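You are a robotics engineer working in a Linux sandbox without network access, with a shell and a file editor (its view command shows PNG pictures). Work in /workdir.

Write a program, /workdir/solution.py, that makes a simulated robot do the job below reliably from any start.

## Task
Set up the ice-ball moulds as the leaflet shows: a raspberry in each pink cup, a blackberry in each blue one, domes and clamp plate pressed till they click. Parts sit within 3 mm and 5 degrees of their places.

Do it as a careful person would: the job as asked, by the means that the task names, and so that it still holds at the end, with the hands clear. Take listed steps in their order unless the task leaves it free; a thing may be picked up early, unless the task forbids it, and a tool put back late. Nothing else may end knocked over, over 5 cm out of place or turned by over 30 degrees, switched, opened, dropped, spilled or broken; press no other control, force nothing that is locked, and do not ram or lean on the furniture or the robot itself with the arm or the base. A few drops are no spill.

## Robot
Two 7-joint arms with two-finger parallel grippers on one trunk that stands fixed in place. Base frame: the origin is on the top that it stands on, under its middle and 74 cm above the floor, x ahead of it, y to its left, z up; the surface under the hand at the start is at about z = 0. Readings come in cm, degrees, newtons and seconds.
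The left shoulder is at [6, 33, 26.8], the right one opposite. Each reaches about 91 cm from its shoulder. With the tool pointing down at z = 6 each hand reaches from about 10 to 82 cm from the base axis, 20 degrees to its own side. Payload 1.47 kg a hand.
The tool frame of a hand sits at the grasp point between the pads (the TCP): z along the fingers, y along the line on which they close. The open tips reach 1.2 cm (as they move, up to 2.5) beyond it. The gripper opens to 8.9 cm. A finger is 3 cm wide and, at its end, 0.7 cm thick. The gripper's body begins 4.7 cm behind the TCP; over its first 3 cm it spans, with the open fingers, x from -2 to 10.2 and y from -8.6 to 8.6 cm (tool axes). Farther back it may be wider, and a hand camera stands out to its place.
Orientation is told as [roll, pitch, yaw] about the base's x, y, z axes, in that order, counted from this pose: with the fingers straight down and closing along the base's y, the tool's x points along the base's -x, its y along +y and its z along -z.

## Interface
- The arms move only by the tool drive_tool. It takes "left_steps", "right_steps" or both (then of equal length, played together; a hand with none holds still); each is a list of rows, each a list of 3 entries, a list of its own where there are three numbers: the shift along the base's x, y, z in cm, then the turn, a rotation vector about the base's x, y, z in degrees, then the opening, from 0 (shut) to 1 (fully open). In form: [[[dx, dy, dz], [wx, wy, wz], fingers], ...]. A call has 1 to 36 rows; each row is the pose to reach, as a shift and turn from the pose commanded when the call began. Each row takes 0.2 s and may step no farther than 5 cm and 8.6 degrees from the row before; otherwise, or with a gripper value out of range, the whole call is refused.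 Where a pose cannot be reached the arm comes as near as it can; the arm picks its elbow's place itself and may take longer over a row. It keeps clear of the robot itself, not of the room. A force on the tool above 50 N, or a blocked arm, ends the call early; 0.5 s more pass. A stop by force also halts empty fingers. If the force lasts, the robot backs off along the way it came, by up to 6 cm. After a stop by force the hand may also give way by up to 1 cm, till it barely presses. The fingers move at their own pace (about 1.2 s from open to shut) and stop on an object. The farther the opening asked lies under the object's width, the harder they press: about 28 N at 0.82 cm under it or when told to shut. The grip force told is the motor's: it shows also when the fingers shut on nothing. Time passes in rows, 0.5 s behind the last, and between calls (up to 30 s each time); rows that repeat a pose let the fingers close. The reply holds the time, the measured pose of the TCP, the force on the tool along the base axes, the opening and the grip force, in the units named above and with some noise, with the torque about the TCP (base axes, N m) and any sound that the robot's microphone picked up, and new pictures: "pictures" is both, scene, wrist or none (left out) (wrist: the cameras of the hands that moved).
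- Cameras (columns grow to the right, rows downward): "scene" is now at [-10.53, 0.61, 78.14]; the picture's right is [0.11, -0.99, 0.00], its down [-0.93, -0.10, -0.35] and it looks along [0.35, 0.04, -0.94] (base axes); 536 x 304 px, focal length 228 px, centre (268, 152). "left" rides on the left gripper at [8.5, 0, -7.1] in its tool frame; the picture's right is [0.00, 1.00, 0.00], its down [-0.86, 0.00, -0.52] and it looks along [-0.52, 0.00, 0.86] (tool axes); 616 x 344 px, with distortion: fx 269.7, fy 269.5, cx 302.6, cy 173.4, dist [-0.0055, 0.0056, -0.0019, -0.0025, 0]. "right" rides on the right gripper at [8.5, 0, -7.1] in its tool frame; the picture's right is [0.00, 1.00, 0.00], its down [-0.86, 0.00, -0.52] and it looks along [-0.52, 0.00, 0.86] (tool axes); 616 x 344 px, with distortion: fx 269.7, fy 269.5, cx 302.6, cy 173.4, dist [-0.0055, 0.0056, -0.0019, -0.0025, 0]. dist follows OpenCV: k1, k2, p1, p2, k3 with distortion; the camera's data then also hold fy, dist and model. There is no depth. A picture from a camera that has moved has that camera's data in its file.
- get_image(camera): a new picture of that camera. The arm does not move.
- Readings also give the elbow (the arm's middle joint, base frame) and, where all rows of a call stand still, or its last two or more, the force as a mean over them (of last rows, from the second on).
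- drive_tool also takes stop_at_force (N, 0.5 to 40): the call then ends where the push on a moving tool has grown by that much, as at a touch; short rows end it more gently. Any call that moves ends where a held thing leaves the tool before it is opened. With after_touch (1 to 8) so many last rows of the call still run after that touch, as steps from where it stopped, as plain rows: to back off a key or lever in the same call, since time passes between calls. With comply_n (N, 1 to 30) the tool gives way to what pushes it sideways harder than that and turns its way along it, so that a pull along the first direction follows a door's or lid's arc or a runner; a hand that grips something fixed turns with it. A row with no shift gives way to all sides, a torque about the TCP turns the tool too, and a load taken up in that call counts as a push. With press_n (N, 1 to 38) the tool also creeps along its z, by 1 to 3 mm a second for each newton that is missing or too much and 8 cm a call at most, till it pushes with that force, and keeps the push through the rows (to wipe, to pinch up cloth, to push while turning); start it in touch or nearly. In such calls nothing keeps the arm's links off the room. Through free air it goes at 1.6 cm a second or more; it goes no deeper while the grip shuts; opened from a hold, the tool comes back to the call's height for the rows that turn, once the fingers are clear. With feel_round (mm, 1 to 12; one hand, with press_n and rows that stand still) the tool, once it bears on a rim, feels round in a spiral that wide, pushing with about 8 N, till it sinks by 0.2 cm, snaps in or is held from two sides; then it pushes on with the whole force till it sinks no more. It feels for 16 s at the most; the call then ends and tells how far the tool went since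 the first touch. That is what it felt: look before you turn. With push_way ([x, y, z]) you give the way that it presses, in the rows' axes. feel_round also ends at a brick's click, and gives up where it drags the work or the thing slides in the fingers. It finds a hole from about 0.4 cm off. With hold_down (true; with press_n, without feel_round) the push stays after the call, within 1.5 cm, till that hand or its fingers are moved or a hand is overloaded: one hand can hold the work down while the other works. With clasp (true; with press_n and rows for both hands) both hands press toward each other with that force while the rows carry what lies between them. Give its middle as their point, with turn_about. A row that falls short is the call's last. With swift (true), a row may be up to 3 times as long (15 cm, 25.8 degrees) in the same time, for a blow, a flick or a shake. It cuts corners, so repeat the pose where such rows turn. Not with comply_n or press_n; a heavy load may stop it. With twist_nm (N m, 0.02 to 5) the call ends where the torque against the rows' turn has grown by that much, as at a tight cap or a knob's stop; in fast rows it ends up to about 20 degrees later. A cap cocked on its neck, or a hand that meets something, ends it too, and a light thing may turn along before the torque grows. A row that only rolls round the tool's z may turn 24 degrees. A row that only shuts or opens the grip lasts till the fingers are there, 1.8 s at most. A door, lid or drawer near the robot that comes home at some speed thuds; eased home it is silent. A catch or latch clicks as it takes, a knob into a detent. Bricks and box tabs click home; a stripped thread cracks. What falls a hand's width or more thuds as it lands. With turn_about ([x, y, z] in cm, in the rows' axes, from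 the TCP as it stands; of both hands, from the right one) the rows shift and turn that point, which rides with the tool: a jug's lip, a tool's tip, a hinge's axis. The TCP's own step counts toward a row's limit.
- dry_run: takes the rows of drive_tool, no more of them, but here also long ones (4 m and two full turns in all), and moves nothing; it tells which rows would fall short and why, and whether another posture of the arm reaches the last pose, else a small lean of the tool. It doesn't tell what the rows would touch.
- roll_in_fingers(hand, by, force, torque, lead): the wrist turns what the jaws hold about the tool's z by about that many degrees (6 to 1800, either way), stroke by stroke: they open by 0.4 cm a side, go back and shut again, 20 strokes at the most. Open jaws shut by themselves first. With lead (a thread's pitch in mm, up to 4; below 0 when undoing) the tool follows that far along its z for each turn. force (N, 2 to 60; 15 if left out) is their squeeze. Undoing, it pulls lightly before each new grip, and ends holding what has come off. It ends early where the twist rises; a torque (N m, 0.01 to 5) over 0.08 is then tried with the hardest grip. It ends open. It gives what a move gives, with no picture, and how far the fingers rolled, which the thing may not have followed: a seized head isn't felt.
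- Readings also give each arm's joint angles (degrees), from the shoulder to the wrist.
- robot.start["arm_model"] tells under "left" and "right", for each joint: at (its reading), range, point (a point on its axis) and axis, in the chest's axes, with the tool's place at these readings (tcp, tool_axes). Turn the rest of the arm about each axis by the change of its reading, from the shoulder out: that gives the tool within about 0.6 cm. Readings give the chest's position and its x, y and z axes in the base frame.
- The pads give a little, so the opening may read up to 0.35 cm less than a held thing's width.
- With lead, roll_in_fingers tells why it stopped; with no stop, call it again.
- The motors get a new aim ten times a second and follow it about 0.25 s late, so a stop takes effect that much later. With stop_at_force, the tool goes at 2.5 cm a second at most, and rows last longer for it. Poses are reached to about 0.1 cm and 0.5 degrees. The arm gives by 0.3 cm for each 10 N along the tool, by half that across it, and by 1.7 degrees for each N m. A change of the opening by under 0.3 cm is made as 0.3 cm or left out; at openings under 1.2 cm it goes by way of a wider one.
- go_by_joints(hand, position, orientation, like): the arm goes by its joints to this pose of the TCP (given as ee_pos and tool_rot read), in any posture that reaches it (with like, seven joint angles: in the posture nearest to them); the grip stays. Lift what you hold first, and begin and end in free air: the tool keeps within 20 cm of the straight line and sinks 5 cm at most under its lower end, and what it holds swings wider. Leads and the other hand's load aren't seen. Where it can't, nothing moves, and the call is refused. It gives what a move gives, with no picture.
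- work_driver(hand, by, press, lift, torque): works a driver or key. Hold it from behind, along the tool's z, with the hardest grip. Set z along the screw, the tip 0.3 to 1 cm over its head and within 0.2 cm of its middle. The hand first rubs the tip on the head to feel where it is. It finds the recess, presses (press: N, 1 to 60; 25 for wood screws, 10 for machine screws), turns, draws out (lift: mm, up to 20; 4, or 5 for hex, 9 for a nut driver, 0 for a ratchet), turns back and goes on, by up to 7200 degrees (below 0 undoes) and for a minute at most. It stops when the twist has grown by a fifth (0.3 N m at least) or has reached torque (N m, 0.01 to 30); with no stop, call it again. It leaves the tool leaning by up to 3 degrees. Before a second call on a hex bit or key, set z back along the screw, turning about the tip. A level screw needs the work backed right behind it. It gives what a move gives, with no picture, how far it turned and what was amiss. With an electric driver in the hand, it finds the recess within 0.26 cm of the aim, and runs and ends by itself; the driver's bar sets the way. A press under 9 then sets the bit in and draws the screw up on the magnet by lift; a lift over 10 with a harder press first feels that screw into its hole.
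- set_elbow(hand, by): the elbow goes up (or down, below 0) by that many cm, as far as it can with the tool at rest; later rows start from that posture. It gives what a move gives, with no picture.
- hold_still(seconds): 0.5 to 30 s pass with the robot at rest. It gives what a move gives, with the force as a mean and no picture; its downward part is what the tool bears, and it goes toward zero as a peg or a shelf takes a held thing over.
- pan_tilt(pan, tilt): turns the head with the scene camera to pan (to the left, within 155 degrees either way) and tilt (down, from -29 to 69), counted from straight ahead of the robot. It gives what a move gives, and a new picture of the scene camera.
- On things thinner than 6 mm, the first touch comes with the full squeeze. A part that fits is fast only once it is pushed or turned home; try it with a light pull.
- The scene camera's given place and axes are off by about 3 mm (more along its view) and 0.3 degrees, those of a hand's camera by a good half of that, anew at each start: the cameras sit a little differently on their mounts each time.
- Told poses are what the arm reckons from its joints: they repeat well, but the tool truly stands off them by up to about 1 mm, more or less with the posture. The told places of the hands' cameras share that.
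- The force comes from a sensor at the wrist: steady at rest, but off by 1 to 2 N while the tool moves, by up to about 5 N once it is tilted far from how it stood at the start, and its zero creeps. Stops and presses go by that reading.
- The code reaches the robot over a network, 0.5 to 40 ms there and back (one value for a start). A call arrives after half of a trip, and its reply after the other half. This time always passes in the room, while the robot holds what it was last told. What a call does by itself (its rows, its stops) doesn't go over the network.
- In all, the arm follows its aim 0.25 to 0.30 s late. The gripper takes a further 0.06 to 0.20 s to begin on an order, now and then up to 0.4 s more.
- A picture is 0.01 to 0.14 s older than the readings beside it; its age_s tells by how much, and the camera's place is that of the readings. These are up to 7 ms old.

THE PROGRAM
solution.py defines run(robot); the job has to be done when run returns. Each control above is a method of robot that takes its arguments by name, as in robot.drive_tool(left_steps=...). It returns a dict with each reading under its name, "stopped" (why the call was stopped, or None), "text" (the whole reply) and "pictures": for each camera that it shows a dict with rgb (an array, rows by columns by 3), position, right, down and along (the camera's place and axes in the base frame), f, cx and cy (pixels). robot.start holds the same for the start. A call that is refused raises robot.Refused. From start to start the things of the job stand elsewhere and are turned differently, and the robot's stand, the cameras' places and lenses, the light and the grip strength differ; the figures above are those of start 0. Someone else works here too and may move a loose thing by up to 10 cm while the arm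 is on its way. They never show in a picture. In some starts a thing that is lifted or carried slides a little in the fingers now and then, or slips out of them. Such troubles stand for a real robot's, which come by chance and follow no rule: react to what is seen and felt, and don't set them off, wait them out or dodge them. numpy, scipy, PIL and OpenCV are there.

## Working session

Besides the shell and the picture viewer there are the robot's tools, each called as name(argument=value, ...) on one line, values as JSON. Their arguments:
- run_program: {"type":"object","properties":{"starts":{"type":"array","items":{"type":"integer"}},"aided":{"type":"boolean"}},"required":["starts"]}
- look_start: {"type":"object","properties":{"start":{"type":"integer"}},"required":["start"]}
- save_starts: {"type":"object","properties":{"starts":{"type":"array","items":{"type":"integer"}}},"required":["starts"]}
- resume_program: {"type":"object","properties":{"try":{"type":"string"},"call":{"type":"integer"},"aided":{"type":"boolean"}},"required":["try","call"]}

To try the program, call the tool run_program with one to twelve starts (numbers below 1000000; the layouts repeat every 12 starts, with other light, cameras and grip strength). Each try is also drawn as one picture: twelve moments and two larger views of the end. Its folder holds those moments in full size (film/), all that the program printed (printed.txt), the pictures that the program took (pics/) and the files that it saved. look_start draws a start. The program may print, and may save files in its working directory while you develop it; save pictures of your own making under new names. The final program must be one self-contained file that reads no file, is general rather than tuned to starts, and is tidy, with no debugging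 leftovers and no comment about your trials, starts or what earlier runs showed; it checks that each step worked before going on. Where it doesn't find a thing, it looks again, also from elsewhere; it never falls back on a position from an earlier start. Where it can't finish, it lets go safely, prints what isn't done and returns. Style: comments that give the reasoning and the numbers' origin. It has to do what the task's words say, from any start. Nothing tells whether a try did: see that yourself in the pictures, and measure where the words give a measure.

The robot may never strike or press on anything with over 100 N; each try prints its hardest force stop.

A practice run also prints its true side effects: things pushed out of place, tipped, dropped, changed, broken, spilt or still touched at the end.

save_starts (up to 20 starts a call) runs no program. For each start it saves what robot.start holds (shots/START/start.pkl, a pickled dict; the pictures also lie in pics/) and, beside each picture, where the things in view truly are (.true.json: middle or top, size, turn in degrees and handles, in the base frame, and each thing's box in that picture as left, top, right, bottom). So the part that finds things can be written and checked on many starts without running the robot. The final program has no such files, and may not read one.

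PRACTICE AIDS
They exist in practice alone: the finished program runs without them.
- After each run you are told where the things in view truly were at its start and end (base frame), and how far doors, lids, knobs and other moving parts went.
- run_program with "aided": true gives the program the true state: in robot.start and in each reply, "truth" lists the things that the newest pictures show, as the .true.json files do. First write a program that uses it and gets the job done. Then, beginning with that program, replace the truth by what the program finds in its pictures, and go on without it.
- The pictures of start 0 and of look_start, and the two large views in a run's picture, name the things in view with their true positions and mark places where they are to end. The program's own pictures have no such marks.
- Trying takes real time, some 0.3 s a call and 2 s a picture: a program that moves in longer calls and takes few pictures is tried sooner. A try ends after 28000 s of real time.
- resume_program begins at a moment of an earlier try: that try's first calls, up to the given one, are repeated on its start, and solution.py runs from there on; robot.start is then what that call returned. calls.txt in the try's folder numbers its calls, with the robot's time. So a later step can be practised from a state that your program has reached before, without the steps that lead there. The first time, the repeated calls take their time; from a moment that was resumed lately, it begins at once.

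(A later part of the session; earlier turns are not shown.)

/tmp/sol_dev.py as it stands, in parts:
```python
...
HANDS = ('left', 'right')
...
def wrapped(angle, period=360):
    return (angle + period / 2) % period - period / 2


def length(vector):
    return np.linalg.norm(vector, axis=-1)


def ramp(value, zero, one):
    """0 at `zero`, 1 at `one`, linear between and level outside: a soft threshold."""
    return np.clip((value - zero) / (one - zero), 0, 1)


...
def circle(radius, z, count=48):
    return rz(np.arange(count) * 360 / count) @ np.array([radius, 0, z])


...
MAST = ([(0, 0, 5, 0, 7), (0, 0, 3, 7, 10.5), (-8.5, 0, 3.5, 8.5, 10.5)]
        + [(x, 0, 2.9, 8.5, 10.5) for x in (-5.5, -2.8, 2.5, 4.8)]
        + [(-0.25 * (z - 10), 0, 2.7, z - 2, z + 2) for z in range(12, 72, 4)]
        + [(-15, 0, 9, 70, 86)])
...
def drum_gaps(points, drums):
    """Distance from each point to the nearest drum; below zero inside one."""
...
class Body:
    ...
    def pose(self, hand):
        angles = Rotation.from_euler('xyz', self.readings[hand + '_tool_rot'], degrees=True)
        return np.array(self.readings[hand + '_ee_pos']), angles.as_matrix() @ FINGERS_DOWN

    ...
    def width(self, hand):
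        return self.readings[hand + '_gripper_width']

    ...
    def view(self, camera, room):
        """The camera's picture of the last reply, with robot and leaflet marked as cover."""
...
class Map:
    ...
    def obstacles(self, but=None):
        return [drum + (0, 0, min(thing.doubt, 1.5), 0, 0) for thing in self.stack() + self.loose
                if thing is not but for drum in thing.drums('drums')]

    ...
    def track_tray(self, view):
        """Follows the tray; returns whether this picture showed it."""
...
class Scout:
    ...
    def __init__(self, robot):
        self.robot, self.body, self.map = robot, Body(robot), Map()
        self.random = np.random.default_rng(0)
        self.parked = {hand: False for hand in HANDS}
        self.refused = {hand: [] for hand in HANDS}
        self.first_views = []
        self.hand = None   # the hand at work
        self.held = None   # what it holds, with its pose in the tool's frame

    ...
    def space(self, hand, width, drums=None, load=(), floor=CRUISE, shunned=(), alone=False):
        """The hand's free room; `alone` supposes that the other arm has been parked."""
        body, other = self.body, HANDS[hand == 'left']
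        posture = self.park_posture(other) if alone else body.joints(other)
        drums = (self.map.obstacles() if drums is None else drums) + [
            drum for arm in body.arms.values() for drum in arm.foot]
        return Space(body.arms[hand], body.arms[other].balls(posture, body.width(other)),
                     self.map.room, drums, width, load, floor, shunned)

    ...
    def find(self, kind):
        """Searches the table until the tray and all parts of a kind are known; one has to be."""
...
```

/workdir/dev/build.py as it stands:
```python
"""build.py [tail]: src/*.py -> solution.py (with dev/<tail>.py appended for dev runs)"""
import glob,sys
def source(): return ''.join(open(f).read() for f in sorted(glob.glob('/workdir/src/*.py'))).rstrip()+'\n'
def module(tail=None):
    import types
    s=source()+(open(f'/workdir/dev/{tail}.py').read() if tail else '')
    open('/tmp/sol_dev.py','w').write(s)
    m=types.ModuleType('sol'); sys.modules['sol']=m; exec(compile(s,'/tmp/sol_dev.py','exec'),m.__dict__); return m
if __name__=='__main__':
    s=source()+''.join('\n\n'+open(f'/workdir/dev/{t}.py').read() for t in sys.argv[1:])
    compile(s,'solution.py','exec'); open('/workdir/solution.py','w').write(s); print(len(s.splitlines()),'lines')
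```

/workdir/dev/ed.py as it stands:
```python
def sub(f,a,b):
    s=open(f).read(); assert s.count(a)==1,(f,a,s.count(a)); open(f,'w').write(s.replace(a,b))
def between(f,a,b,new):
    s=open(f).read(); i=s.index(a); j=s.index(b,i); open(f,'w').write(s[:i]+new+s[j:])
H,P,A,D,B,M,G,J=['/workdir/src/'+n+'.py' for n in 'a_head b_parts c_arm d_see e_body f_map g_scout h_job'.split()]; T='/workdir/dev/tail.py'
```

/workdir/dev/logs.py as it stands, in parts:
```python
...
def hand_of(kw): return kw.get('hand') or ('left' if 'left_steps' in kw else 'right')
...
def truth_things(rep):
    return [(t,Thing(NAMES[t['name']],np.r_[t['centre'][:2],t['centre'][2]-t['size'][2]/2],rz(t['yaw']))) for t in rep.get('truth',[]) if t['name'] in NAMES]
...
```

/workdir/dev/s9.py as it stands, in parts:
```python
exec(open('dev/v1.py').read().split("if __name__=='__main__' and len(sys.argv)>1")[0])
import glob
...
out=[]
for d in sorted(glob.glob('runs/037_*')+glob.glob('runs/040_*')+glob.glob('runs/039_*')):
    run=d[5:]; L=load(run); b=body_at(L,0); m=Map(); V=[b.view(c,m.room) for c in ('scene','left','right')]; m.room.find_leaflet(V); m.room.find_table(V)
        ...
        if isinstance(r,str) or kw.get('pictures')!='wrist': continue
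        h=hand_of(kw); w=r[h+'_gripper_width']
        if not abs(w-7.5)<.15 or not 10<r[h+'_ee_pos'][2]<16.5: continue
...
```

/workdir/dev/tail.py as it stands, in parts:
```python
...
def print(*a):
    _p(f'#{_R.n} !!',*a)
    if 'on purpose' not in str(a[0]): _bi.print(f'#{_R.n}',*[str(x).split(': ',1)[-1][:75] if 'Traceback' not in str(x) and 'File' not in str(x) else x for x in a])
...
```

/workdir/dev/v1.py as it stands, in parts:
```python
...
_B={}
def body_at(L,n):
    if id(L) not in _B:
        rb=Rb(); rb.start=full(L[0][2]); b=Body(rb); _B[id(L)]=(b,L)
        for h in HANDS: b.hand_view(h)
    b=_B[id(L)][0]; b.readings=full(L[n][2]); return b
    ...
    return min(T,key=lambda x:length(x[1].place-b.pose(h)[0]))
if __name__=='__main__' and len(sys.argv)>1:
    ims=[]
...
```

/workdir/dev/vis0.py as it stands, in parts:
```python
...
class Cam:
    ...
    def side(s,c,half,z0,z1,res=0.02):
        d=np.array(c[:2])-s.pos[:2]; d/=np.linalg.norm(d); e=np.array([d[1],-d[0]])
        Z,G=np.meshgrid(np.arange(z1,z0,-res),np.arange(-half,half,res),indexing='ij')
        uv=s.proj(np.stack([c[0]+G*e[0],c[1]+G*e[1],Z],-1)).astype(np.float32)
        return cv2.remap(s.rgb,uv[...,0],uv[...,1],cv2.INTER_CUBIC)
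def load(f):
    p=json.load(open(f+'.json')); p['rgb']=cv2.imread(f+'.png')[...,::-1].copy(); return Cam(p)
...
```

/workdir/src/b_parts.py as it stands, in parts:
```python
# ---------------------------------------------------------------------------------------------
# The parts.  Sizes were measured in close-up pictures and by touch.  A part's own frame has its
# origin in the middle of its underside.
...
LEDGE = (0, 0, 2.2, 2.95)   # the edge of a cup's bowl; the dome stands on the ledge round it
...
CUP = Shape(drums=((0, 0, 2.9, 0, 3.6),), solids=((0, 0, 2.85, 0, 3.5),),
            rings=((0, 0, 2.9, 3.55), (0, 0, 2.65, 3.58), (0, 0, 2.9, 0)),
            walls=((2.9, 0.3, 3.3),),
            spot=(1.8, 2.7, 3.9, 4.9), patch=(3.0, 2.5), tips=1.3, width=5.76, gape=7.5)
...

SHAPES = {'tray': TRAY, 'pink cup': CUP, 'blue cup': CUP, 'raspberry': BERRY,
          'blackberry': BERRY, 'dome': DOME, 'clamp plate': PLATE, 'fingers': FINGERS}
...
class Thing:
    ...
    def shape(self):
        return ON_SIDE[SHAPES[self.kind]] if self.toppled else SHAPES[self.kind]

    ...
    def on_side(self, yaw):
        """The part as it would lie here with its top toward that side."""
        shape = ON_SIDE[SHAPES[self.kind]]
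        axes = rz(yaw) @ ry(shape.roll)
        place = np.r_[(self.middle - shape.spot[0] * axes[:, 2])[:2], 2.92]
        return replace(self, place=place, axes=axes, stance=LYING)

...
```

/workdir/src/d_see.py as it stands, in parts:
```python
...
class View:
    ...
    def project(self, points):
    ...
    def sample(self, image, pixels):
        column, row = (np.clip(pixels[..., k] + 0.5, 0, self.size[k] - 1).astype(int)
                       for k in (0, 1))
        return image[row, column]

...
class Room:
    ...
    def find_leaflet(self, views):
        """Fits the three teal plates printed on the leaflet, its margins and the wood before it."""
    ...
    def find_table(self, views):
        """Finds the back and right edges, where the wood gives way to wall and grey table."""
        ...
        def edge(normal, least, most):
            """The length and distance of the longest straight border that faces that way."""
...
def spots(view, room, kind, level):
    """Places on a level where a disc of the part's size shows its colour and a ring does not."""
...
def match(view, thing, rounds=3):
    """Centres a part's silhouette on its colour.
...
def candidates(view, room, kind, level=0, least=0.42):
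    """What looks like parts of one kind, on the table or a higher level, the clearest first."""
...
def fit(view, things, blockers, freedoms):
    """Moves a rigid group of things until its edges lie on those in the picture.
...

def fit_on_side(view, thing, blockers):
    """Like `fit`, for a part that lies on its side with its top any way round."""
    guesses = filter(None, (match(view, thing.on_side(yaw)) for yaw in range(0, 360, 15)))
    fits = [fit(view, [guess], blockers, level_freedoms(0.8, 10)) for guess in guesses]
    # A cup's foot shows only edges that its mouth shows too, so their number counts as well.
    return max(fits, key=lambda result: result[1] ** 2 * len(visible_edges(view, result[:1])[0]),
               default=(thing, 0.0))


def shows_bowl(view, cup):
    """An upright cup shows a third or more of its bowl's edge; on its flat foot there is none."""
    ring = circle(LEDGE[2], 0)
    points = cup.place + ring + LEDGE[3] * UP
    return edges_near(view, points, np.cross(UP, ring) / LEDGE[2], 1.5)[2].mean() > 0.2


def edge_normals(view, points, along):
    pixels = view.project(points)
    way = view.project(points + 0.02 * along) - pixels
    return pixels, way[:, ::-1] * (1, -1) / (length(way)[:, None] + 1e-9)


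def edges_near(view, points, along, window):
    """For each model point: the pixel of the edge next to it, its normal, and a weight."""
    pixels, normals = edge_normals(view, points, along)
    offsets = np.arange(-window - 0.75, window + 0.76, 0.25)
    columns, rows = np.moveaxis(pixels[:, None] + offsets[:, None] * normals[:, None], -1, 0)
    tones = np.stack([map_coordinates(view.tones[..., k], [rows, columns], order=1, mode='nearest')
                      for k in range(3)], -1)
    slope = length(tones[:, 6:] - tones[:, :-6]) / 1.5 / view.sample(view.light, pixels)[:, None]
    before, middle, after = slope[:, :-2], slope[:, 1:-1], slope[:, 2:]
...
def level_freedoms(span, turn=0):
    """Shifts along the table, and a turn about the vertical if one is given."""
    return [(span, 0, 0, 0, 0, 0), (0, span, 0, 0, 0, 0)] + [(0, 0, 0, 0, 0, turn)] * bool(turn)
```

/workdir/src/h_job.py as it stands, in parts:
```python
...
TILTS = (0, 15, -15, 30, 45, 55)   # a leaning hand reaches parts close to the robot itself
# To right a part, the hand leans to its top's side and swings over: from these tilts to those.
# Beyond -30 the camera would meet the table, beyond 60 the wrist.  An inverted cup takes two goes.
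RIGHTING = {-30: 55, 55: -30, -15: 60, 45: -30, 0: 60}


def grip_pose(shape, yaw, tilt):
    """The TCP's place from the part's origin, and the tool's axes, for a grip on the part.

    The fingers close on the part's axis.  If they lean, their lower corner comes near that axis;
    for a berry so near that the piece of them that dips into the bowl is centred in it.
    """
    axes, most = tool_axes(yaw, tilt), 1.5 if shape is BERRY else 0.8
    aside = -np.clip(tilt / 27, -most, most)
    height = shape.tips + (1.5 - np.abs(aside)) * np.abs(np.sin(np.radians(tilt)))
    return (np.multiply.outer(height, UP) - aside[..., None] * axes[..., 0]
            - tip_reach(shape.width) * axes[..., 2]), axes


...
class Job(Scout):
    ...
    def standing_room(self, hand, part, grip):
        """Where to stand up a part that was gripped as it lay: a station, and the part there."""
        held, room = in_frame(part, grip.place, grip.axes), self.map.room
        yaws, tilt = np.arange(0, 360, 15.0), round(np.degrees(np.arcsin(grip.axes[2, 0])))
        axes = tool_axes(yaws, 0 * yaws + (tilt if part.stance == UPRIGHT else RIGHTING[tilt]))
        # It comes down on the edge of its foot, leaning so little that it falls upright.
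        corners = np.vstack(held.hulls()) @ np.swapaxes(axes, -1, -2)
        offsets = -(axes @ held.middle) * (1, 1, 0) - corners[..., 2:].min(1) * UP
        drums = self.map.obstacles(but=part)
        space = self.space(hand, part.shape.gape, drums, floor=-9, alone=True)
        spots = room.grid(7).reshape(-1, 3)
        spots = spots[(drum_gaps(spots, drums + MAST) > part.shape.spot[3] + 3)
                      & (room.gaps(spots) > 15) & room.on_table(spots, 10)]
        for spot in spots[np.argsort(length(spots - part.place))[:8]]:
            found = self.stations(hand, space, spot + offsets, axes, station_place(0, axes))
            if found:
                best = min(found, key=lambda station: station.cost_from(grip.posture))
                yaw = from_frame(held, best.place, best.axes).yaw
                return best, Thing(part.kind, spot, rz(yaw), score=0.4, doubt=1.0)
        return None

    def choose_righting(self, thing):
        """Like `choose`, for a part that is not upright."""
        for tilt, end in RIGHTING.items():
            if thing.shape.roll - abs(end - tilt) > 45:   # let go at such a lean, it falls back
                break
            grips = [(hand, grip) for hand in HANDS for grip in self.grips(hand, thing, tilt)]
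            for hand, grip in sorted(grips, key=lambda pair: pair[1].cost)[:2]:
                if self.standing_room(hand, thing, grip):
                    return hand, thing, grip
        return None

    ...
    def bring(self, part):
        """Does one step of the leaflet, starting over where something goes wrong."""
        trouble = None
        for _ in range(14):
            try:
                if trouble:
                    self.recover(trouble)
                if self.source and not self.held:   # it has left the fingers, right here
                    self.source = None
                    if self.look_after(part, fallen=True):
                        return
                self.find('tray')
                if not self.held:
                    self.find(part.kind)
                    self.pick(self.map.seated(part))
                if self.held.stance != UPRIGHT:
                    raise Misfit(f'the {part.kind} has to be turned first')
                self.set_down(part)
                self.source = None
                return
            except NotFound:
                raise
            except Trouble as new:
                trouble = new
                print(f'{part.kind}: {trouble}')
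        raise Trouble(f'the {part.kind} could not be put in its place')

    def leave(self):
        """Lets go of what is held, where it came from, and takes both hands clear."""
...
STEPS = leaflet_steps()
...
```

```bash
cd /workdir; awk '/#109 !!/{f=1} f' runs/041_start10/detail.txt | grep -v "fit tray\|inhand\|survey\|seated" | cut -c1-160 | head -60; python3 dev/logs.py 041_start10 pics 4 0.5 117 120 145 148 168 174 204 207
```

```text
#109 !! DROP tip blue cup [16.6  6.6 16. ]
   #110 drive  [19.3, 0.7, 17.24] F [-0.2, -0.4, 0.0] w 7.45 heard=thud
#111 !! blue cup: dropped on purpose
  #113 choose left [18.3 -8.3  0. ] score 0.90 cost 1.4 tilt 0 [  73.    1.   -0.  134.   -0.   45. -107.] err [-0.02  0.02  0.  ] TILT 180
     #117 fit blue cup 0.46 s13 d[0.11 0.01 0.  ] err [-0.01  0.06  0.  ] TILT 180
     #117 on side 0.37 yaw -226 err [-1.27  1.01  1.12] TILT 180
#117 !! blue cup: the blue cup is upside down and needs another grip
  #117 choose left [18.3 -8.2  0. ] score 0.92 cost 1.1 tilt -30 [ 99.   8.  -5. 126. -32.  61. -52.] err [-0.01  0.06  0.  ] TILT 180
     #120 fit blue cup 0.69 s12 d[-0.   -0.02  0.  ] err [-0.02  0.04  0.  ] TILT 180
     #123 fit blue cup 0.50 s21 d[ 0.08 -0.02  0.  ] err [0.06 0.02 0.  ] TILT 180
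     #124 closed ask 4.86 5.77 23.0 True
#125 !! blue cup: the blue cup has to be turned first
  #125 route 4
   #129 REFUSED go_by_joints it found no way there; nothing moved
   #135 drive  [16.96, -0.8, 3.87] F [-0.1, -0.1, 0.7] w 5.77 stopped=stopped in row 24 (left hand): touch; the 
     #135 gentle blue cup True over -0.26
  #137 choose left [15.9 -2.7  0. ] score 0.40 cost 0.9 tilt 0 [ 75. -10.   0. 146.   0.  44.  88.] err [-2.44  5.59  0.  ] TILT 180
     #145 fit blue cup 0.30 s13 d[ 0.78 -0.16  0.  ] err [ 0.35 -0.49 -1.1 ] TILT 90
     #145 on side 0.65 yaw 59 err [ 0.1  -0.03  0.02] TILT 90
#145 !! blue cup: the blue cup is on its side and needs another grip
  #145 choose right [15.1 -3.6  2.9] score 0.85 cost 0.7 tilt -30 [ 67.  14.   1. 114.   4.  81.   7.] err [ 0.1  -0.03  0.02] TILT 90
     #151 fit blue cup 0.31 s12 d[0.73 1.08 0.  ] err [ 0.84  1.04 -1.1 ] TILT 90
     #151 on side 0.55 yaw 59 err [-0.01 -0.16  0.02] TILT 90
     #154 closed ask 4.86 5.77 27.6 True
#155 !! blue cup: the blue cup has to be turned first
     #160 gentle blue cup False over -0.42
  #162 choose left [15.9 -2.7  0. ] score 0.40 cost 1.1 tilt 0 [ 75. -10.   0. 146.   0.  44.  75.] err [-0.04 -0.71 -1.1 ] TILT 90
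     #168 fit blue cup 0.58 s13 d[ 0.01 -0.03  0.  ] 
     #168 on side 0.40 yaw -7 
#168 !! blue cup: the blue cup is upside down and needs another grip
  #168 choose right [15.9 -2.6  0. ] score 0.92 cost 1.2 tilt -30 [ 21.  16.  44. 119.  -0.  78.  22.] 
     #174 fit blue cup 0.70 s12 d[-0.04  0.01  0.  ] 
#174 !! blue cup: the blue cup is upright and needs another grip
  #174 choose right [15.9 -2.6  0. ] score 0.92 cost 0.8 tilt 0 [ 72. -20.  -0. 155.  -0.  45.  42.] 
     #177 fit blue cup 0.60 s12 d[0.05 0.02 0.  ] 
     #177 on side 0.37 yaw 20 
#177 !! blue cup: the blue cup is upside down and needs another grip
  #177 choose right [16.  -2.5  0. ] score 0.92 cost 1.1 tilt -30 [ 21.  16.  44. 119.  -0.  78.  22.] 
     #180 fit blue cup 0.68 s12 d[-0.05 -0.02  0.  ] 
#180 !! blue cup: the blue cup is upright and needs another grip
  #180 choose right [15.9 -2.6  0. ] score 0.92 cost 0.8 tilt 0 [ 72. -20.  -0. 155.  -0.  45.  42.] 
     #183 fit blue cup 0.60 s12 d[0.05 0.01 0.  ] 
     #183 on side 0.38 yaw -41 
#183 !! blue cup: the blue cup is upside down and needs another grip
  #183 choose right [16.  -2.6  0. ] score 0.92 cost 1.1 tilt -30 [ 21.  16.  44. 119.  -0.  78.  22.] 
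     #186 fit blue cup 0.63 s12 d[-0.09 -0.05  0.  ] 
     #189 fit blue cup 0.51 s21 d[-0.03 -0.01  0.  ] 
     #190 closed ask 4.86 5.8 22.5 True
#191 !! blue cup: the blue cup has to be turned first
     #196 gentle blue cup False over -0.49
  #198 choose left [15.9 -2.7  0. ] score 0.40 cost 1.0 tilt 0 [ 75. -10.   0. 146.   0.  44.  85.] 
     #204 fit blue cup 0.25 s12 d[-0.15 -0.05  0.  ] 
     #204 on side 0.58 yaw 15 err [0.01 0.05 0.02] TILT 90
#204 !! blue cup: the blue cup is on its side and needs another grip
  #204 choose left [14.  -3.5  2.9] score 0.91 cost 1.6 tilt -30 [ 90.  -1. -38. 136.  31.  61.  48.] err [0.01 0.05 0.02] TILT 90
     #207 fit blue cup 0.24 s12 d[1.25 0.47 0.  ] 
     #207 on side 0.66 yaw -165 err [-0.18 -0.03  0.02] TILT 90
#207 !! blue cup: the blue cup is on its side and needs another grip
#214 !! blue cup: no hand has room to bring a blue cup to its place
#214 !! Stopped, as the blue cup could not be put in its place.  Not done: blue cup, raspberry, blackberry, raspberry, blackberry, dome, dome, dome, dome, clamp
```

View /workdir/view/a.png

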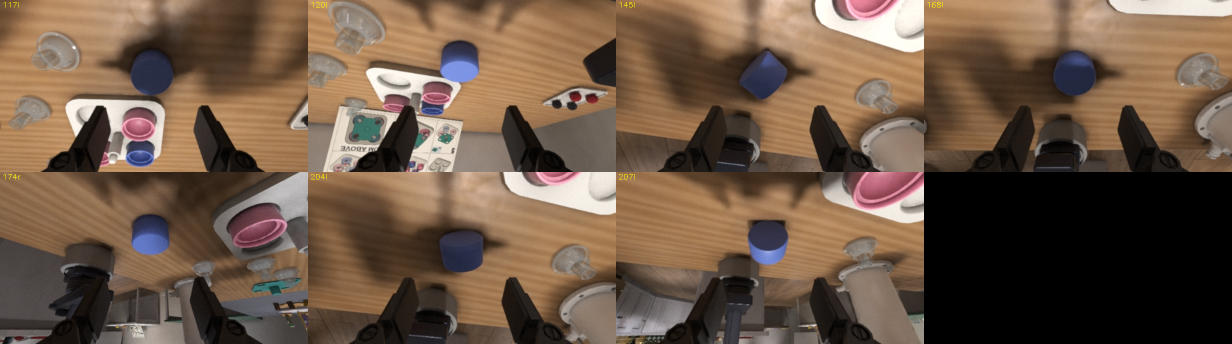

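```bash
cd /workdir; cat > /tmp/e.py <<'EOF'
exec(open('/workdir/dev/ed.py').read())
between(D,'''def fit_on_side(view, thing, blockers):''','''def edge_normals(view''','''def shows_bowl(view, cup):
    """Whether the far edge of a cup's bowl shows; on its flat foot there is no such edge."""
    ring, axis = circle(1, 0) @ cup.axes.T, cup.axes[:, 2]
    far = ring[np.argsort(ring @ (view.eye - cup.place))[:16]]
    points = cup.place + LEDGE[2] * far + LEDGE[3] * axis
    return edges_near(view, points, np.cross(axis, far), 1.5)[2].mean() > 0.2


def fit_on_side(view, thing, blockers):
    """Like `fit`, for a part that lies on its side with its top any way round."""
    guesses = filter(None, (match(view, thing.on_side(yaw)) for yaw in range(0, 360, 15)))
    best, share = max((fit(view, [guess], blockers, level_freedoms(0.8, 10)) for guess in guesses),
                      key=lambda result: result[1], default=(thing, 0.0))
    if thing.shape is CUP and share:   # its outline is the same either way round
        away, facing = sorted((best, best.on_side(best.yaw + 180)),
                              key=lambda cup: cup.axes[:, 2] @ (view.eye - cup.middle))
        best = facing if shows_bowl(view, facing) else away
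    return best, share


''')
sub(J,'''for _ in range(14):''','''for _ in range(16):''')
EOF
python3 /tmp/e.py; cat > dev/s10.py <<'EOF'
exec(open('dev/v1.py').read().split("if __name__=='__main__' and len(sys.argv)>1")[0])
import glob
def bs(view,cup):
    ring, axis = circle(1, 0) @ cup.axes.T, cup.axes[:, 2]
    far = ring[np.argsort(ring @ (view.eye - cup.place))[:16]]
    return round(float(edges_near(view, cup.place + LEDGE[2] * far + LEDGE[3] * axis, np.cross(axis, far), 1.5)[2].mean()),2)
out=[]
for d in sorted(glob.glob('runs/037_*')+glob.glob('runs/04[01]_*')+glob.glob('runs/03[89]_*')):
    run=d[5:]; L=load(run); b=body_at(L,0); m=Map(); V=[b.view(c,m.room) for c in ('scene','left','right')]; m.room.find_leaflet(V); m.room.find_table(V)
    if not m.room.table: continue
    for n,(name,kw,r) in enumerate(L):
        if isinstance(r,str) or kw.get('pictures')!='wrist': continue
        h=hand_of(kw); w=r[h+'_gripper_width']
        if not abs(w-7.5)<.15 or not 10<r[h+'_ee_pos'][2]<16.5: continue
        b=body_at(L,n); P,A=b.pose(h); aim=P-A[:,2]*(P[2]-3)/A[2,2]; v=b.view(h,m.room)
        C=[x for k in('pink cup','blue cup') for x in candidates(v,m.room,k) if length((x.place-aim)[:2])<3]
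        if not C: continue
        t,sh=fit(v,[C[0]],[],level_freedoms(1.0)); tr=[x for x,th in truth_things(r) if th.kind==t.kind and length((th.place-t.place)[:2])<3]
        if sh<.6 and (run[:3]=='041' or tr and tr[0].get('tilt')==90):
            f,s2=fit_on_side(v,C[0],[]); print(run,n,f'up {sh:.2f} bowl {bs(v,t)} | side {s2:.2f} yaw {wrapped(f.yaw):.0f} facing {f.axes[:,2]@(v.eye-f.middle)/length(v.eye-f.middle):.2f} bowl',bs(v,f),bs(v,f.on_side(f.yaw+180)),tr and (tr[0]['tilt'],tr[0]['yaw']))
        else: out.append((bs(v,t),round(float(sh),2),run,n,t.kind[:4],tr and (tr[0].get('tilt'),tr[0]['centre'][2])))
    _B.clear()
out.sort(); print(len(out))
for o in out[:16]+out[len(out)//2:len(out)//2+1]: print(*o)
EOF
python3 dev/s10.py 2>&1 | cut -c1-200
```

```text
038_start6 77 up 0.31 bowl 0.01 | side 0.74 yaw 132 facing 0.22 bowl 0.81 0.01 (90, -137.0)
038_start6 109 up 0.30 bowl 0.13 | side 0.68 yaw -55 facing 0.44 bowl 0.21 0.0 (90, -145.0)
038_start6 117 up 0.37 bowl 0.02 | side 0.65 yaw 125 facing 0.41 bowl 0.23 0.01 (90, -145.0)
038_start6 126 up 0.28 bowl 0.01 | side 0.73 yaw 125 facing 0.35 bowl 0.81 0.0 (90, -145.0)
038_start6 134 up 0.33 bowl 0.0 | side 0.79 yaw 125 facing 0.25 bowl 0.64 0.05 (90, -145.0)
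038_start6 149 up 0.28 bowl 0.28 | side 0.80 yaw -55 facing -0.14 bowl 0.4 0.0 (90, -145.0)
039_start2 98 up 0.42 bowl 0.01 | side 0.76 yaw 49 facing 0.40 bowl 0.92 0.19 (90, 139.0)
039_start2 104 up 0.38 bowl 0.0 | side 0.78 yaw 49 facing 0.81 bowl 0.53 0.13 (90, 139.0)
041_start10 117 up 0.46 bowl 0.08 | side 0.41 yaw -180 facing 0.42 bowl 0.37 0.06 (180, -167.0)
041_start10 145 up 0.30 bowl 0.1 | side 0.65 yaw -121 facing -0.28 bowl 0.03 0.08 (90, 147.0)
041_start10 168 up 0.58 bowl 0.1 | side 0.41 yaw -4 facing 0.42 bowl 0.55 0.07 []
041_start10 177 up 0.58 bowl 0.12 | side 0.42 yaw 38 facing 0.42 bowl 0.53 0.3 []
041_start10 183 up 0.59 bowl 0.17 | side 0.43 yaw 34 facing 0.43 bowl 0.6 0.32 []
041_start10 204 up 0.25 bowl 0.04 | side 0.62 yaw -165 facing -0.46 bowl 0.24 0.17 (90, 104.0)
148
0.0 0.69 041_start10 120 blue (180, 1.8)
0.0 0.69 041_start10 180 blue []
0.0 0.7 041_start10 174 blue []
0.01 0.63 041_start10 186 blue []
0.12 0.57 040_start10 114 blue []
0.18 0.54 039_start2 160 blue (0, 2.2)
0.19 0.48 038_start7 74 pink (0, 1.8)
0.19 0.61 038_start3 86 pink (0, 2.2)
0.21 0.44 037_start54 23 pink (0, 1.8)
0.35 0.44 040_start1 132 blue (23, 2.7)
0.46 0.59 038_start0 30 pink (0, 2.2)
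0.47 0.5 039_start1 45 blue (19, 2.6)
0.54 0.61 039_start1 99 pink (0, 2.2)
0.56 0.56 038_start1 90 pink (0, 2.2)
0.67 0.73 041_start10 32 pink (0, 1.8)
0.7 0.6 039_start4 27 pink (0, 3.4)
1.0 0.8 037_start51 53 pink (0, 1.8)
```

```bash
cd /workdir; python3 - <<'EOF'
s=open('dev/s10.py').read()
i=s.index('def bs'); j=s.index('out=[]')
s=s[:i]+'''def bs(view,cup):
    disc=np.vstack([circle(r,3.6,24) for r in (0.6,1.2,1.8,2.3)])
    light=view.sample(np.log(cv2.GaussianBlur(view.tones[...,0],(0,0),1)+6),view.project(cup.place+disc@cup.axes.T))
    res=light-disc@np.linalg.lstsq(disc,light,rcond=None)[0]
    return round(float(res.std()),3)
'''+s[j:]
open('dev/s10.py','w').write(s)
EOF
python3 dev/s10.py 2>&1 | cut -c1-200
```

```text
038_start6 77 up 0.31 bowl 0.18 | side 0.74 yaw 132 facing 0.22 bowl 0.094 0.044 (90, -137.0)
038_start6 109 up 0.30 bowl 0.06 | side 0.68 yaw -55 facing 0.44 bowl 0.044 0.036 (90, -145.0)
038_start6 117 up 0.37 bowl 0.311 | side 0.65 yaw 125 facing 0.41 bowl 0.112 0.051 (90, -145.0)
038_start6 126 up 0.28 bowl 0.306 | side 0.73 yaw 125 facing 0.35 bowl 0.085 0.041 (90, -145.0)
038_start6 134 up 0.33 bowl 0.235 | side 0.79 yaw 125 facing 0.25 bowl 0.142 0.055 (90, -145.0)
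038_start6 149 up 0.28 bowl 0.2 | side 0.80 yaw -55 facing -0.14 bowl 0.098 0.129 (90, -145.0)
039_start2 98 up 0.42 bowl 0.192 | side 0.76 yaw 49 facing 0.40 bowl 0.093 0.034 (90, 139.0)
039_start2 104 up 0.38 bowl 0.378 | side 0.78 yaw 49 facing 0.81 bowl 0.105 0.408 (90, 139.0)
041_start10 117 up 0.46 bowl 0.035 | side 0.41 yaw -180 facing 0.42 bowl 0.149 0.037 (180, -167.0)
041_start10 145 up 0.30 bowl 0.066 | side 0.65 yaw -121 facing -0.28 bowl 0.015 0.051 (90, 147.0)
041_start10 168 up 0.58 bowl 0.085 | side 0.41 yaw -4 facing 0.42 bowl 0.205 0.011 []
041_start10 177 up 0.58 bowl 0.077 | side 0.42 yaw 38 facing 0.42 bowl 0.107 0.014 []
041_start10 183 up 0.59 bowl 0.077 | side 0.43 yaw 34 facing 0.43 bowl 0.106 0.013 []
041_start10 204 up 0.25 bowl 0.042 | side 0.62 yaw -165 facing -0.46 bowl 0.027 0.031 (90, 104.0)
148
0.004 0.69 041_start10 120 blue (180, 1.8)
0.019 0.57 040_start10 114 blue []
0.025 0.63 041_start10 186 blue []
0.025 0.7 041_start10 174 blue []
0.026 0.69 041_start10 180 blue []
0.079 0.72 040_start10 29 pink (0, 1.8)
0.081 0.87 037_start58 13 pink (0, 1.8)
0.084 0.61 038_start3 86 pink (0, 2.2)
0.088 0.95 038_start3 34 pink (0, 1.8)
0.089 0.89 037_start49 14 pink (0, 1.8)
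0.092 0.96 038_start3 24 pink (0, 1.8)
0.094 0.73 041_start10 32 pink (0, 1.8)
0.096 0.84 040_start10 79 pink (0, 1.8)
0.099 0.89 038_start6 22 pink (0, 1.8)
0.102 0.84 038_start2 61 blue (0, 1.8)
0.102 0.89 040_start6 13 pink (0, 1.8)
0.152 0.88 037_start50 10 pink (0, 1.8)
```

```bash
cd /workdir; sed -i 's/(0.6,1.2,1.8,2.3)/(0.5,1.0,1.5,2.0)/; s/return round(float(res.std()),3)/return round(float(np.median(np.abs(res-np.median(res)))),3)/; s/out\[:16\]/out[:10]/' dev/s10.py; python3 dev/s10.py 2>&1 | cut -c1-200
```

```text
038_start6 77 up 0.31 bowl 0.044 | side 0.74 yaw 132 facing 0.22 bowl 0.044 0.03 (90, -137.0)
038_start6 109 up 0.30 bowl 0.027 | side 0.68 yaw -55 facing 0.44 bowl 0.015 0.022 (90, -145.0)
038_start6 117 up 0.37 bowl 0.127 | side 0.65 yaw 125 facing 0.41 bowl 0.084 0.029 (90, -145.0)
038_start6 126 up 0.28 bowl 0.114 | side 0.73 yaw 125 facing 0.35 bowl 0.043 0.021 (90, -145.0)
038_start6 134 up 0.33 bowl 0.052 | side 0.79 yaw 125 facing 0.25 bowl 0.051 0.026 (90, -145.0)
038_start6 149 up 0.28 bowl 0.092 | side 0.80 yaw -55 facing -0.14 bowl 0.033 0.067 (90, -145.0)
039_start2 98 up 0.42 bowl 0.07 | side 0.76 yaw 49 facing 0.40 bowl 0.061 0.016 (90, 139.0)
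039_start2 104 up 0.38 bowl 0.223 | side 0.78 yaw 49 facing 0.81 bowl 0.037 0.369 (90, 139.0)
041_start10 117 up 0.46 bowl 0.008 | side 0.41 yaw -180 facing 0.42 bowl 0.043 0.009 (180, -167.0)
041_start10 145 up 0.30 bowl 0.019 | side 0.65 yaw -121 facing -0.28 bowl 0.01 0.015 (90, 147.0)
041_start10 168 up 0.58 bowl 0.021 | side 0.41 yaw -4 facing 0.42 bowl 0.091 0.007 []
041_start10 177 up 0.58 bowl 0.049 | side 0.42 yaw 38 facing 0.42 bowl 0.06 0.009 []
041_start10 183 up 0.59 bowl 0.049 | side 0.43 yaw 34 facing 0.43 bowl 0.065 0.007 []
041_start10 204 up 0.25 bowl 0.023 | side 0.62 yaw -165 facing -0.46 bowl 0.015 0.01 (90, 104.0)
148
0.002 0.69 041_start10 120 blue (180, 1.8)
0.008 0.63 041_start10 186 blue []
0.008 0.7 041_start10 174 blue []
0.009 0.57 040_start10 114 blue []
0.009 0.69 041_start10 180 blue []
0.029 0.72 040_start10 29 pink (0, 1.8)
0.042 0.89 040_start6 13 pink (0, 1.8)
0.045 0.61 038_start3 86 pink (0, 2.2)
0.045 0.82 041_start10 43 pink (0, 1.8)
0.046 0.89 038_start6 22 pink (0, 1.8)
0.085 0.77 037_start58 71 blue (0, 1.8)
```

```bash
cd /workdir; sed -i "s/^_DP=.*/_DP={CUP:.1,BERRY:.15,DOME:0,PLATE:1}/" dev/drop.py; awk 'length>100{print FILENAME": "FNR}' src/*.py; python3 dev/build.py tail drop
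```

```text
2155 lines
```

run_program(starts=[10], aided=true)

```text
start 10: the program ran to its end; ended at 750 s after 449 calls; force stops 0; side effects: none; picture: runs/042_start10/film.png
truly, at the start (base frame, cm): white mould tray middle [32.2, -14.8, 3.5], turned 88.0 degrees; pink mould cup middle [29.0, 1.0, 1.8], turned 139.0 degrees; large raspberry middle [23.5, 27.3, 1.6], turned -89.0 degrees; pink mould cup middle [17.6, 4.9, 1.8], turned -122.0 degrees; large raspberry middle [23.6, 22.1, 1.6], turned -39.0 degrees; blue mould cup middle [43.1, 17.0, 1.8], turned -92.0 degrees; large blackberry middle [28.8, 22.3, 1.6], turned 11.0 degrees; blue mould cup middle [13.0, 16.0, 1.8], turned -164.0 degrees; large blackberry middle [28.7, 27.5, 1.6], turned 61.0 degrees; frosted dome middle [15.7, -21.4, 2.3], turned 19.0 degrees; frosted dome middle [44.4, -31.6, 2.3], turned 3.0 degrees; frosted dome middle [26.2, -29.7, 2.3], turned -59.0 degrees; leaflet middle [62.6, -18.8, 13.3], turned -101.0 degrees; square berry dish middle [26.2, 24.8, 0.5], turned -89.0 degrees
truly, at the end (base frame, cm): white mould tray middle [32.2, -14.8, 3.5], turned 88.0 degrees; pink mould cup middle [36.4, -19.2, 2.2], turned 153.0 degrees; large raspberry middle [28.0, -10.5, 2.3], turned -20.0 degrees; pink mould cup middle [28.0, -10.5, 2.2], turned -64.0 degrees; large raspberry middle [36.4, -19.1, 2.3], turned -163.0 degrees; blue mould cup middle [36.7, -10.6, 2.2], turned -11.0 degrees; large blackberry middle [36.6, -10.6, 2.3], turned -20.0 degrees; blue mould cup middle [27.9, -19.1, 2.2], turned 80.0 degrees; large blackberry middle [28.0, -19.1, 2.3], turned -77.0 degrees; frosted dome middle [28.0, -10.5, 5.6], turned -163.0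 degrees; frosted dome middle [36.4, -19.2, 5.6], turned -13.0 degrees; frosted dome middle [27.9, -19.1, 5.6], turned -73.0 degrees; frosted dome middle [36.7, -10.6, 5.6], turned -89.0 degrees; teal clamp plate middle [32.2, -14.8, 7.7], turned 178.0 degrees
#58 the left arm was stopped on its way: stopped (left hand): the held thing le
#67 the fingers did not close on the blue cup as they should
#120 DROP tip blue cup [20.1  6.7 13.5]
#333 the dome is not between the fingers
#338 the dome is not where it was seen
#420 DROP hover clamp plate [ 32.2 -14.8  11.9]
#449 END t=750 cpu 59
```

```bash
cd /workdir; head -30 dev/x_head.py | cut -c1-200; grep -n "^ *10[5-9]\|^ *11[0-3]" runs/041_start10/calls.txt | cut -c1-150; grep -n REFUSED runs/041_start10/detail.txt | cut -c1-60
```

```text
"""Sets up the ice-ball moulds in the leaflet's order: cups, berries, domes, clamp plate.

The head and hand cameras first map the table.  Each part is then looked at from close by, picked
up, measured in the fingers, set down by sight and touch, and checked.  Long moves are planned in
joint space, since the robot itself does not keep clear of the room.

Lengths are in cm, angles in degrees, forces in N; places are in the base frame.
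"""
from contextlib import suppress
from dataclasses import dataclass, field

import cv2
import numpy as np
from scipy.ndimage import map_coordinates, maximum_filter
from scipy.optimize import least_squares
from scipy.spatial.transform import Rotation

HANDS = ('left', 'right')
UP = np.array([0.0, 0.0, 1.0])
FINGERS_DOWN = np.diag([-1.0, 1.0, -1.0])   # tool axes at roll = pitch = yaw = 0
FULL_WIDTH = 8.88                           # the gripper's width at opening 1


class Trouble(Exception):
    """A step did not go as planned; the text says what was seen or felt."""


class Blocked(Trouble):
    """The work cannot be done from this side, but may be from another."""

105:105 195.3 s drive_tool
106:106 197.3 s drive_tool
107:107 199.2 s drive_tool
108:108 200.3 s go_by_joints
109:109 203.4 s drive_tool
110:110 205.0 s drive_tool
111:111 206.5 s drive_tool
112:112 207.8 s drive_tool
113:113 208.5 s drive_tool
87:   #129 REFUSED go_by_joints it found no way there; nothi
```

```bash
cd /workdir; cat > dev/res.py <<'EOF'
# ---- dev only: goes on from a moment of an earlier try
_FROM,_LAID,_FUM='041_start10',3,{'blue cup'}
def _run(robot):
    L=_pk.load(open(f'/workdir/runs/{_FROM}/log.pkl','rb')); now=robot.start
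    def full(rep): return dict(rep,pictures={c:dict(p,rgb=cv2.imdecode(p['rgb'],1)) for c,p in rep['pictures'].items()})
    robot.start=full(L[0][2]); job=Job(robot); b,m=job.body,job.map
    V=[b.view(c,m.room) for c in ('scene',)+HANDS]
    for n in range(1,9):
        if L[n][0]=='pan_tilt': b.readings=full(L[n][2]); V.append(b.view('scene',m.room))
    m.room.find_leaflet(V); m.room.find_table(V)
    for v in V: m.track_tray(v)
    b.readings=now; m.laid=STEPS[:_LAID]; m.fumbled=set(_FUM)
    for h in HANDS: b.asked[h]=b.width(h)
    job.find(STEPS[_LAID].kind)
    try: job.bring(STEPS[_LAID])
    except Trouble as t: print('STOP',t)
    job.leave()
EOF
python3 dev/build.py tail res
```

```text
2140 lines
```

resume_program(try="runs/041_start10", call=112, aided=true)

```text
start 10: the program ran to its end; ended at 372 s after 90 calls; force stops 0; side effects: none; picture: runs/043_start10/film.png
truly, at the start (base frame, cm): white mould tray middle [32.2, -14.8, 3.5], turned 88.0 degrees; pink mould cup middle [29.0, 1.0, 1.8], turned 139.0 degrees; large raspberry middle [23.5, 27.3, 1.6], turned -89.0 degrees; pink mould cup middle [17.6, 4.9, 1.8], turned -122.0 degrees; large raspberry middle [23.6, 22.1, 1.6], turned -39.0 degrees; blue mould cup middle [43.1, 17.0, 1.8], turned -92.0 degrees; large blackberry middle [28.8, 22.3, 1.6], turned 11.0 degrees; blue mould cup middle [13.0, 16.0, 1.8], turned -164.0 degrees; large blackberry middle [28.7, 27.5, 1.6], turned 61.0 degrees; frosted dome middle [15.7, -21.4, 2.3], turned 19.0 degrees; frosted dome middle [44.4, -31.6, 2.3], turned 3.0 degrees; frosted dome middle [26.2, -29.7, 2.3], turned -59.0 degrees; leaflet middle [62.6, -18.8, 13.3], turned -101.0 degrees; square berry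 dish middle [26.2, 24.8, 0.5], turned -89.0 degrees
truly, at the end (base frame, cm): white mould tray middle [32.2, -14.8, 3.5], turned 88.0 degrees; pink mould cup middle [36.4, -19.3, 2.2], turned 137.0 degrees; large raspberry middle [23.5, 27.3, 1.6], turned -89.0 degrees; pink mould cup middle [28.0, -10.6, 2.2], turned 132.0 degrees; large raspberry middle [23.6, 22.1, 1.6], turned -39.0 degrees; blue mould cup middle [36.7, -10.6, 2.2], turned -78.0 degrees; large blackberry middle [28.8, 22.3, 1.6], turned 11.0 degrees; blue mould cup middle [15.8, -2.5, 2.9], turned 91.0 degrees; large blackberry middle [28.7, 27.5, 1.6], turned 61.0 degrees; frosted dome middle [15.7, -21.4, 2.3], turned 19.0 degrees; frosted dome middle [44.4, -31.6, 2.3], turned 3.0 degrees; frosted dome middle [30.0, -41.5, 2.3], turned -103.0 degrees; frosted dome middle [26.2, -29.7, 2.3], turned -59.0 degrees; teal clamp plate middle [25.9, -56.5, 1.7], turned 74.0 degrees
#5 the blue cup is upside down and needs another grip
#13 the blue cup has to be turned first
#25 the blue cup is on its side and needs another grip
#32 no hand has room to bring a blue cup to its place
#35 the blue cup is on its side and needs another grip
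#42 no hand has room to bring a blue cup to its place
#45 the blue cup is on its side and needs another grip
#52 no hand has room to bring a blue cup to its place
#55 the blue cup is on its side and needs another grip
#62 no hand has room to bring a blue cup to its place
#65 the blue cup is on its side and needs another grip
#72 no hand has room to bring a blue cup to its place
#75 the blue cup is on its side and needs another grip
#82 no hand has room to bring a blue cup to its place
#85 the blue cup is on its side and needs another grip
#88 the blue cup is on its side and needs another grip
#88 STOP the blue cup could not be put in its place
#90 END t=372 cpu 43
```

```bash
cd /workdir; grep "on side\|choose" runs/043_start10/detail.txt | cut -c1-160 | head -20
```

```text
  #1 choose left [18.8 -8.   0. ] score 0.94 cost 0.7 tilt 0 [ 73.   1.   0. 134.   0.  45.  43.] err [0.49 0.25 0.  ] TILT 180
     #5 on side 0.40 yaw 43 err [1.18 0.45 1.12] TILT 180
  #5 choose left [18.4 -8.3  0. ] score 0.91 cost 0.7 tilt -30 [64. 31.  1. 90.  9. 88. 18.] err [ 0.07 -0.02  0.  ] TILT 180
     #8 on side 0.37 yaw -55 err [ 0.67 -0.83  1.12] TILT 180
  #20 choose left [15.8 -3.2  0. ] score 0.40 cost 0.5 tilt 0 [ 75.  -9.   0. 145.  -0.  44.   5.] err [-2.51  5.15  0.  ] TILT 180
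     #25 on side 0.67 yaw -179 err [ 0.06 -0.03  0.02] TILT 90
  #32 choose left [15.  -2.4  0. ] score 0.77 cost 0.2 tilt 0 [ 76. -11.   0. 147.   0.  44.  16.] err [-0.83  0.06 -1.1 ] TILT 90
     #35 on side 0.65 yaw -180 err [-0.01  0.02  0.02] TILT 90
  #42 choose left [14.9 -2.4  0. ] score 0.77 cost 0.2 tilt 0 [ 76. -11.   0. 147.  -0.  44.  16.] err [-0.88  0.08 -1.1 ] TILT 90
     #45 on side 0.65 yaw -181 err [-0.02  0.    0.02] TILT 90
  #52 choose left [14.9 -2.5  0. ] score 0.77 cost 0.2 tilt 0 [ 76. -11.  -0. 147.  -0.  44.  16.] err [-0.85  0.05 -1.1 ] TILT 90
     #55 on side 0.62 yaw -180 err [ 0.05 -0.    0.02] TILT 90
  #62 choose left [14.9 -2.4  0. ] score 0.78 cost 0.2 tilt 0 [ 76. -11.   0. 147.   0.  44.  16.] err [-0.87  0.09 -1.1 ] TILT 90
     #65 on side 0.64 yaw -180 err [-0.02  0.01  0.02] TILT 90
  #72 choose left [15.  -2.4  0. ] score 0.78 cost 0.2 tilt 0 [ 76. -11.   0. 147.   0.  44.  16.] err [-0.84  0.07 -1.1 ] TILT 90
     #75 on side 0.63 yaw -180 err [0.04 0.01 0.02] TILT 90
  #82 choose left [15.5 -2.   0. ] score 0.78 cost 0.2 tilt 0 [ 75. -12.   0. 147.   0.  44.  15.] err [-0.34  0.5  -1.1 ] TILT 90
     #85 on side 0.68 yaw 1 err [0.07 0.01 0.02] TILT 90
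  #85 choose left [14.1 -2.5  2.9] score 0.42 cost 0.9 tilt -30 [ 49.   5.   4. 128.  26.  67.  40.] err [0.07 0.01 0.02] TILT 90
     #88 on side 0.67 yaw -179 err [-0.17  0.01  0.02] TILT 90
```

```bash
cd /workdir; cat > /tmp/e.py <<'EOF'
exec(open('/workdir/dev/ed.py').read())
between(J,'''# To right a part, the hand leans''','''def grip_pose''','''# To right a part, the hand leans to its top's side and swings over: from these tilts to those.
# Beyond -30 the camera would meet the table, beyond 60 the wrist.  An inverted cup takes two goes.
# Where there is room for none of that, the part is first carried off as it lies.
RIGHTING = {-30: 55, 55: -30, -15: 60, 45: -30, 0: 0}


''')
sub(J,'''        for tilt, end in RIGHTING.items():
            if thing.shape.roll - abs(end - tilt) > 45:   # let go at such a lean, it falls back
                break
''','''        for tilt in RIGHTING:
''')
sub(J,'''        for spot in spots[np.argsort(length(spots - part.place))[:8]]:
''','''        # Within 20 of the mast or an arm's foot, the hand could not come at it from every side.
        cramped = ramp(drum_gaps(spots, MAST + self.feet), 20, 0)
        for spot in spots[np.argsort(length(spots - part.place) + 100 * cramped)[:12]]:
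''')
sub(G,'''        drums = (self.map.obstacles() if drums is None else drums) + [
            drum for arm in body.arms.values() for drum in arm.foot]
''','''        drums = (self.map.obstacles() if drums is None else drums) + self.feet
''')
sub(G,'''        self.random = np.random.default_rng(0)
''','''        self.feet = [drum for arm in self.body.arms.values() for drum in arm.foot]
        self.random = np.random.default_rng(0)
''')
EOF
python3 /tmp/e.py; awk 'length>100{print FILENAME": "FNR}' src/*.py; python3 dev/build.py tail res
```

```text
2141 lines
```

resume_program(try="runs/041_start10", call=112, aided=true)

```text
start 10: the program ran to its end; ended at 350 s after 69 calls; force stops 0; side effects: none; picture: runs/044_start10/film.png
truly, at the start (base frame, cm): white mould tray middle [32.2, -14.8, 3.5], turned 88.0 degrees; pink mould cup middle [29.0, 1.0, 1.8], turned 139.0 degrees; large raspberry middle [23.5, 27.3, 1.6], turned -89.0 degrees; pink mould cup middle [17.6, 4.9, 1.8], turned -122.0 degrees; large raspberry middle [23.6, 22.1, 1.6], turned -39.0 degrees; blue mould cup middle [43.1, 17.0, 1.8], turned -92.0 degrees; large blackberry middle [28.8, 22.3, 1.6], turned 11.0 degrees; blue mould cup middle [13.0, 16.0, 1.8], turned -164.0 degrees; large blackberry middle [28.7, 27.5, 1.6], turned 61.0 degrees; frosted dome middle [15.7, -21.4, 2.3], turned 19.0 degrees; frosted dome middle [44.4, -31.6, 2.3], turned 3.0 degrees; frosted dome middle [26.2, -29.7, 2.3], turned -59.0 degrees; leaflet middle [62.6, -18.8, 13.3], turned -101.0 degrees; square berry dish middle [26.2, 24.8, 0.5], turned -89.0 degrees
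truly, at the end (base frame, cm): white mould tray middle [32.2, -14.8, 3.5], turned 88.0 degrees; pink mould cup middle [36.4, -19.3, 2.2], turned 137.0 degrees; large raspberry middle [23.5, 27.3, 1.6], turned -89.0 degrees; pink mould cup middle [28.0, -10.6, 2.2], turned 132.0 degrees; large raspberry middle [23.6, 22.1, 1.6], turned -39.0 degrees; blue mould cup middle [36.7, -10.6, 2.2], turned -78.0 degrees; large blackberry middle [28.8, 22.3, 1.6], turned 11.0 degrees; blue mould cup middle [27.7, -19.0, 2.2], turned 158.0 degrees; large blackberry middle [28.7, 27.5, 1.6], turned 61.0 degrees; frosted dome middle [15.7, -21.4, 2.3], turned 19.0 degrees; frosted dome middle [44.4, -31.6, 2.3], turned 3.0 degrees; frosted dome middle [30.0, -41.5, 2.3], turned -103.0 degrees; frosted dome middle [26.2, -29.7, 2.3], turned -59.0 degrees; teal clamp plate middle [25.9, -56.5, 1.7], turned 74.0 degrees
#5 the blue cup is upside down and needs another grip
#13 the blue cup has to be turned first
#25 the blue cup is on its side and needs another grip
#32 the blue cup has to be turned first
#69 END t=350 cpu 18
```

```bash
cd /workdir; python3 - <<'EOF'
import pickle
L=pickle.load(open('/workdir/runs/044_start10/log.pkl','rb'))
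r=[x[2] for x in L if not isinstance(x[2],str) and x[2].get('truth')][-1]
print([(t['centre'],t.get('tilt')) for t in r['truth'] if 'blue' in t['name']])
EOF
rm -rf dev/src_044; cp -r src dev/src_044; python3 -m pyflakes --version 2>/dev/null; python3 dev/build.py; python3 - <<'EOF'
import re,ast
s=open('/workdir/solution.py').read()
t=ast.parse(s)
names=set()
for n in ast.walk(t):
    if isinstance(n,(ast.FunctionDef,ast.ClassDef)): names.add(n.name)
    if isinstance(n,ast.Name) and isinstance(n.ctx,ast.Store): names.add(n.id)
    if isinstance(n,ast.Attribute) and isinstance(n.ctx,ast.Store): names.add(n.attr)
print([n for n in names if len(re.findall(r'\b'+n+r'\b',s))<2])
print([n for n in ('tint','first_views','sureness','trying','gape','lean','waist','roll','lines','error') if len(re.findall(r'\.'+n+r'\b',s))<2], re.findall(r'.*\.tint.*',s))
EOF
```

```text
[([36.7, -10.6, 2.2], 0), ([27.7, -19.0, 2.2], 0)]
2049 lines
['run']
['waist', 'roll', 'lines'] ['        self.tint, self.colours = {}, {}', "        self.tint = {'red': red, 'blue': blue}"]
```

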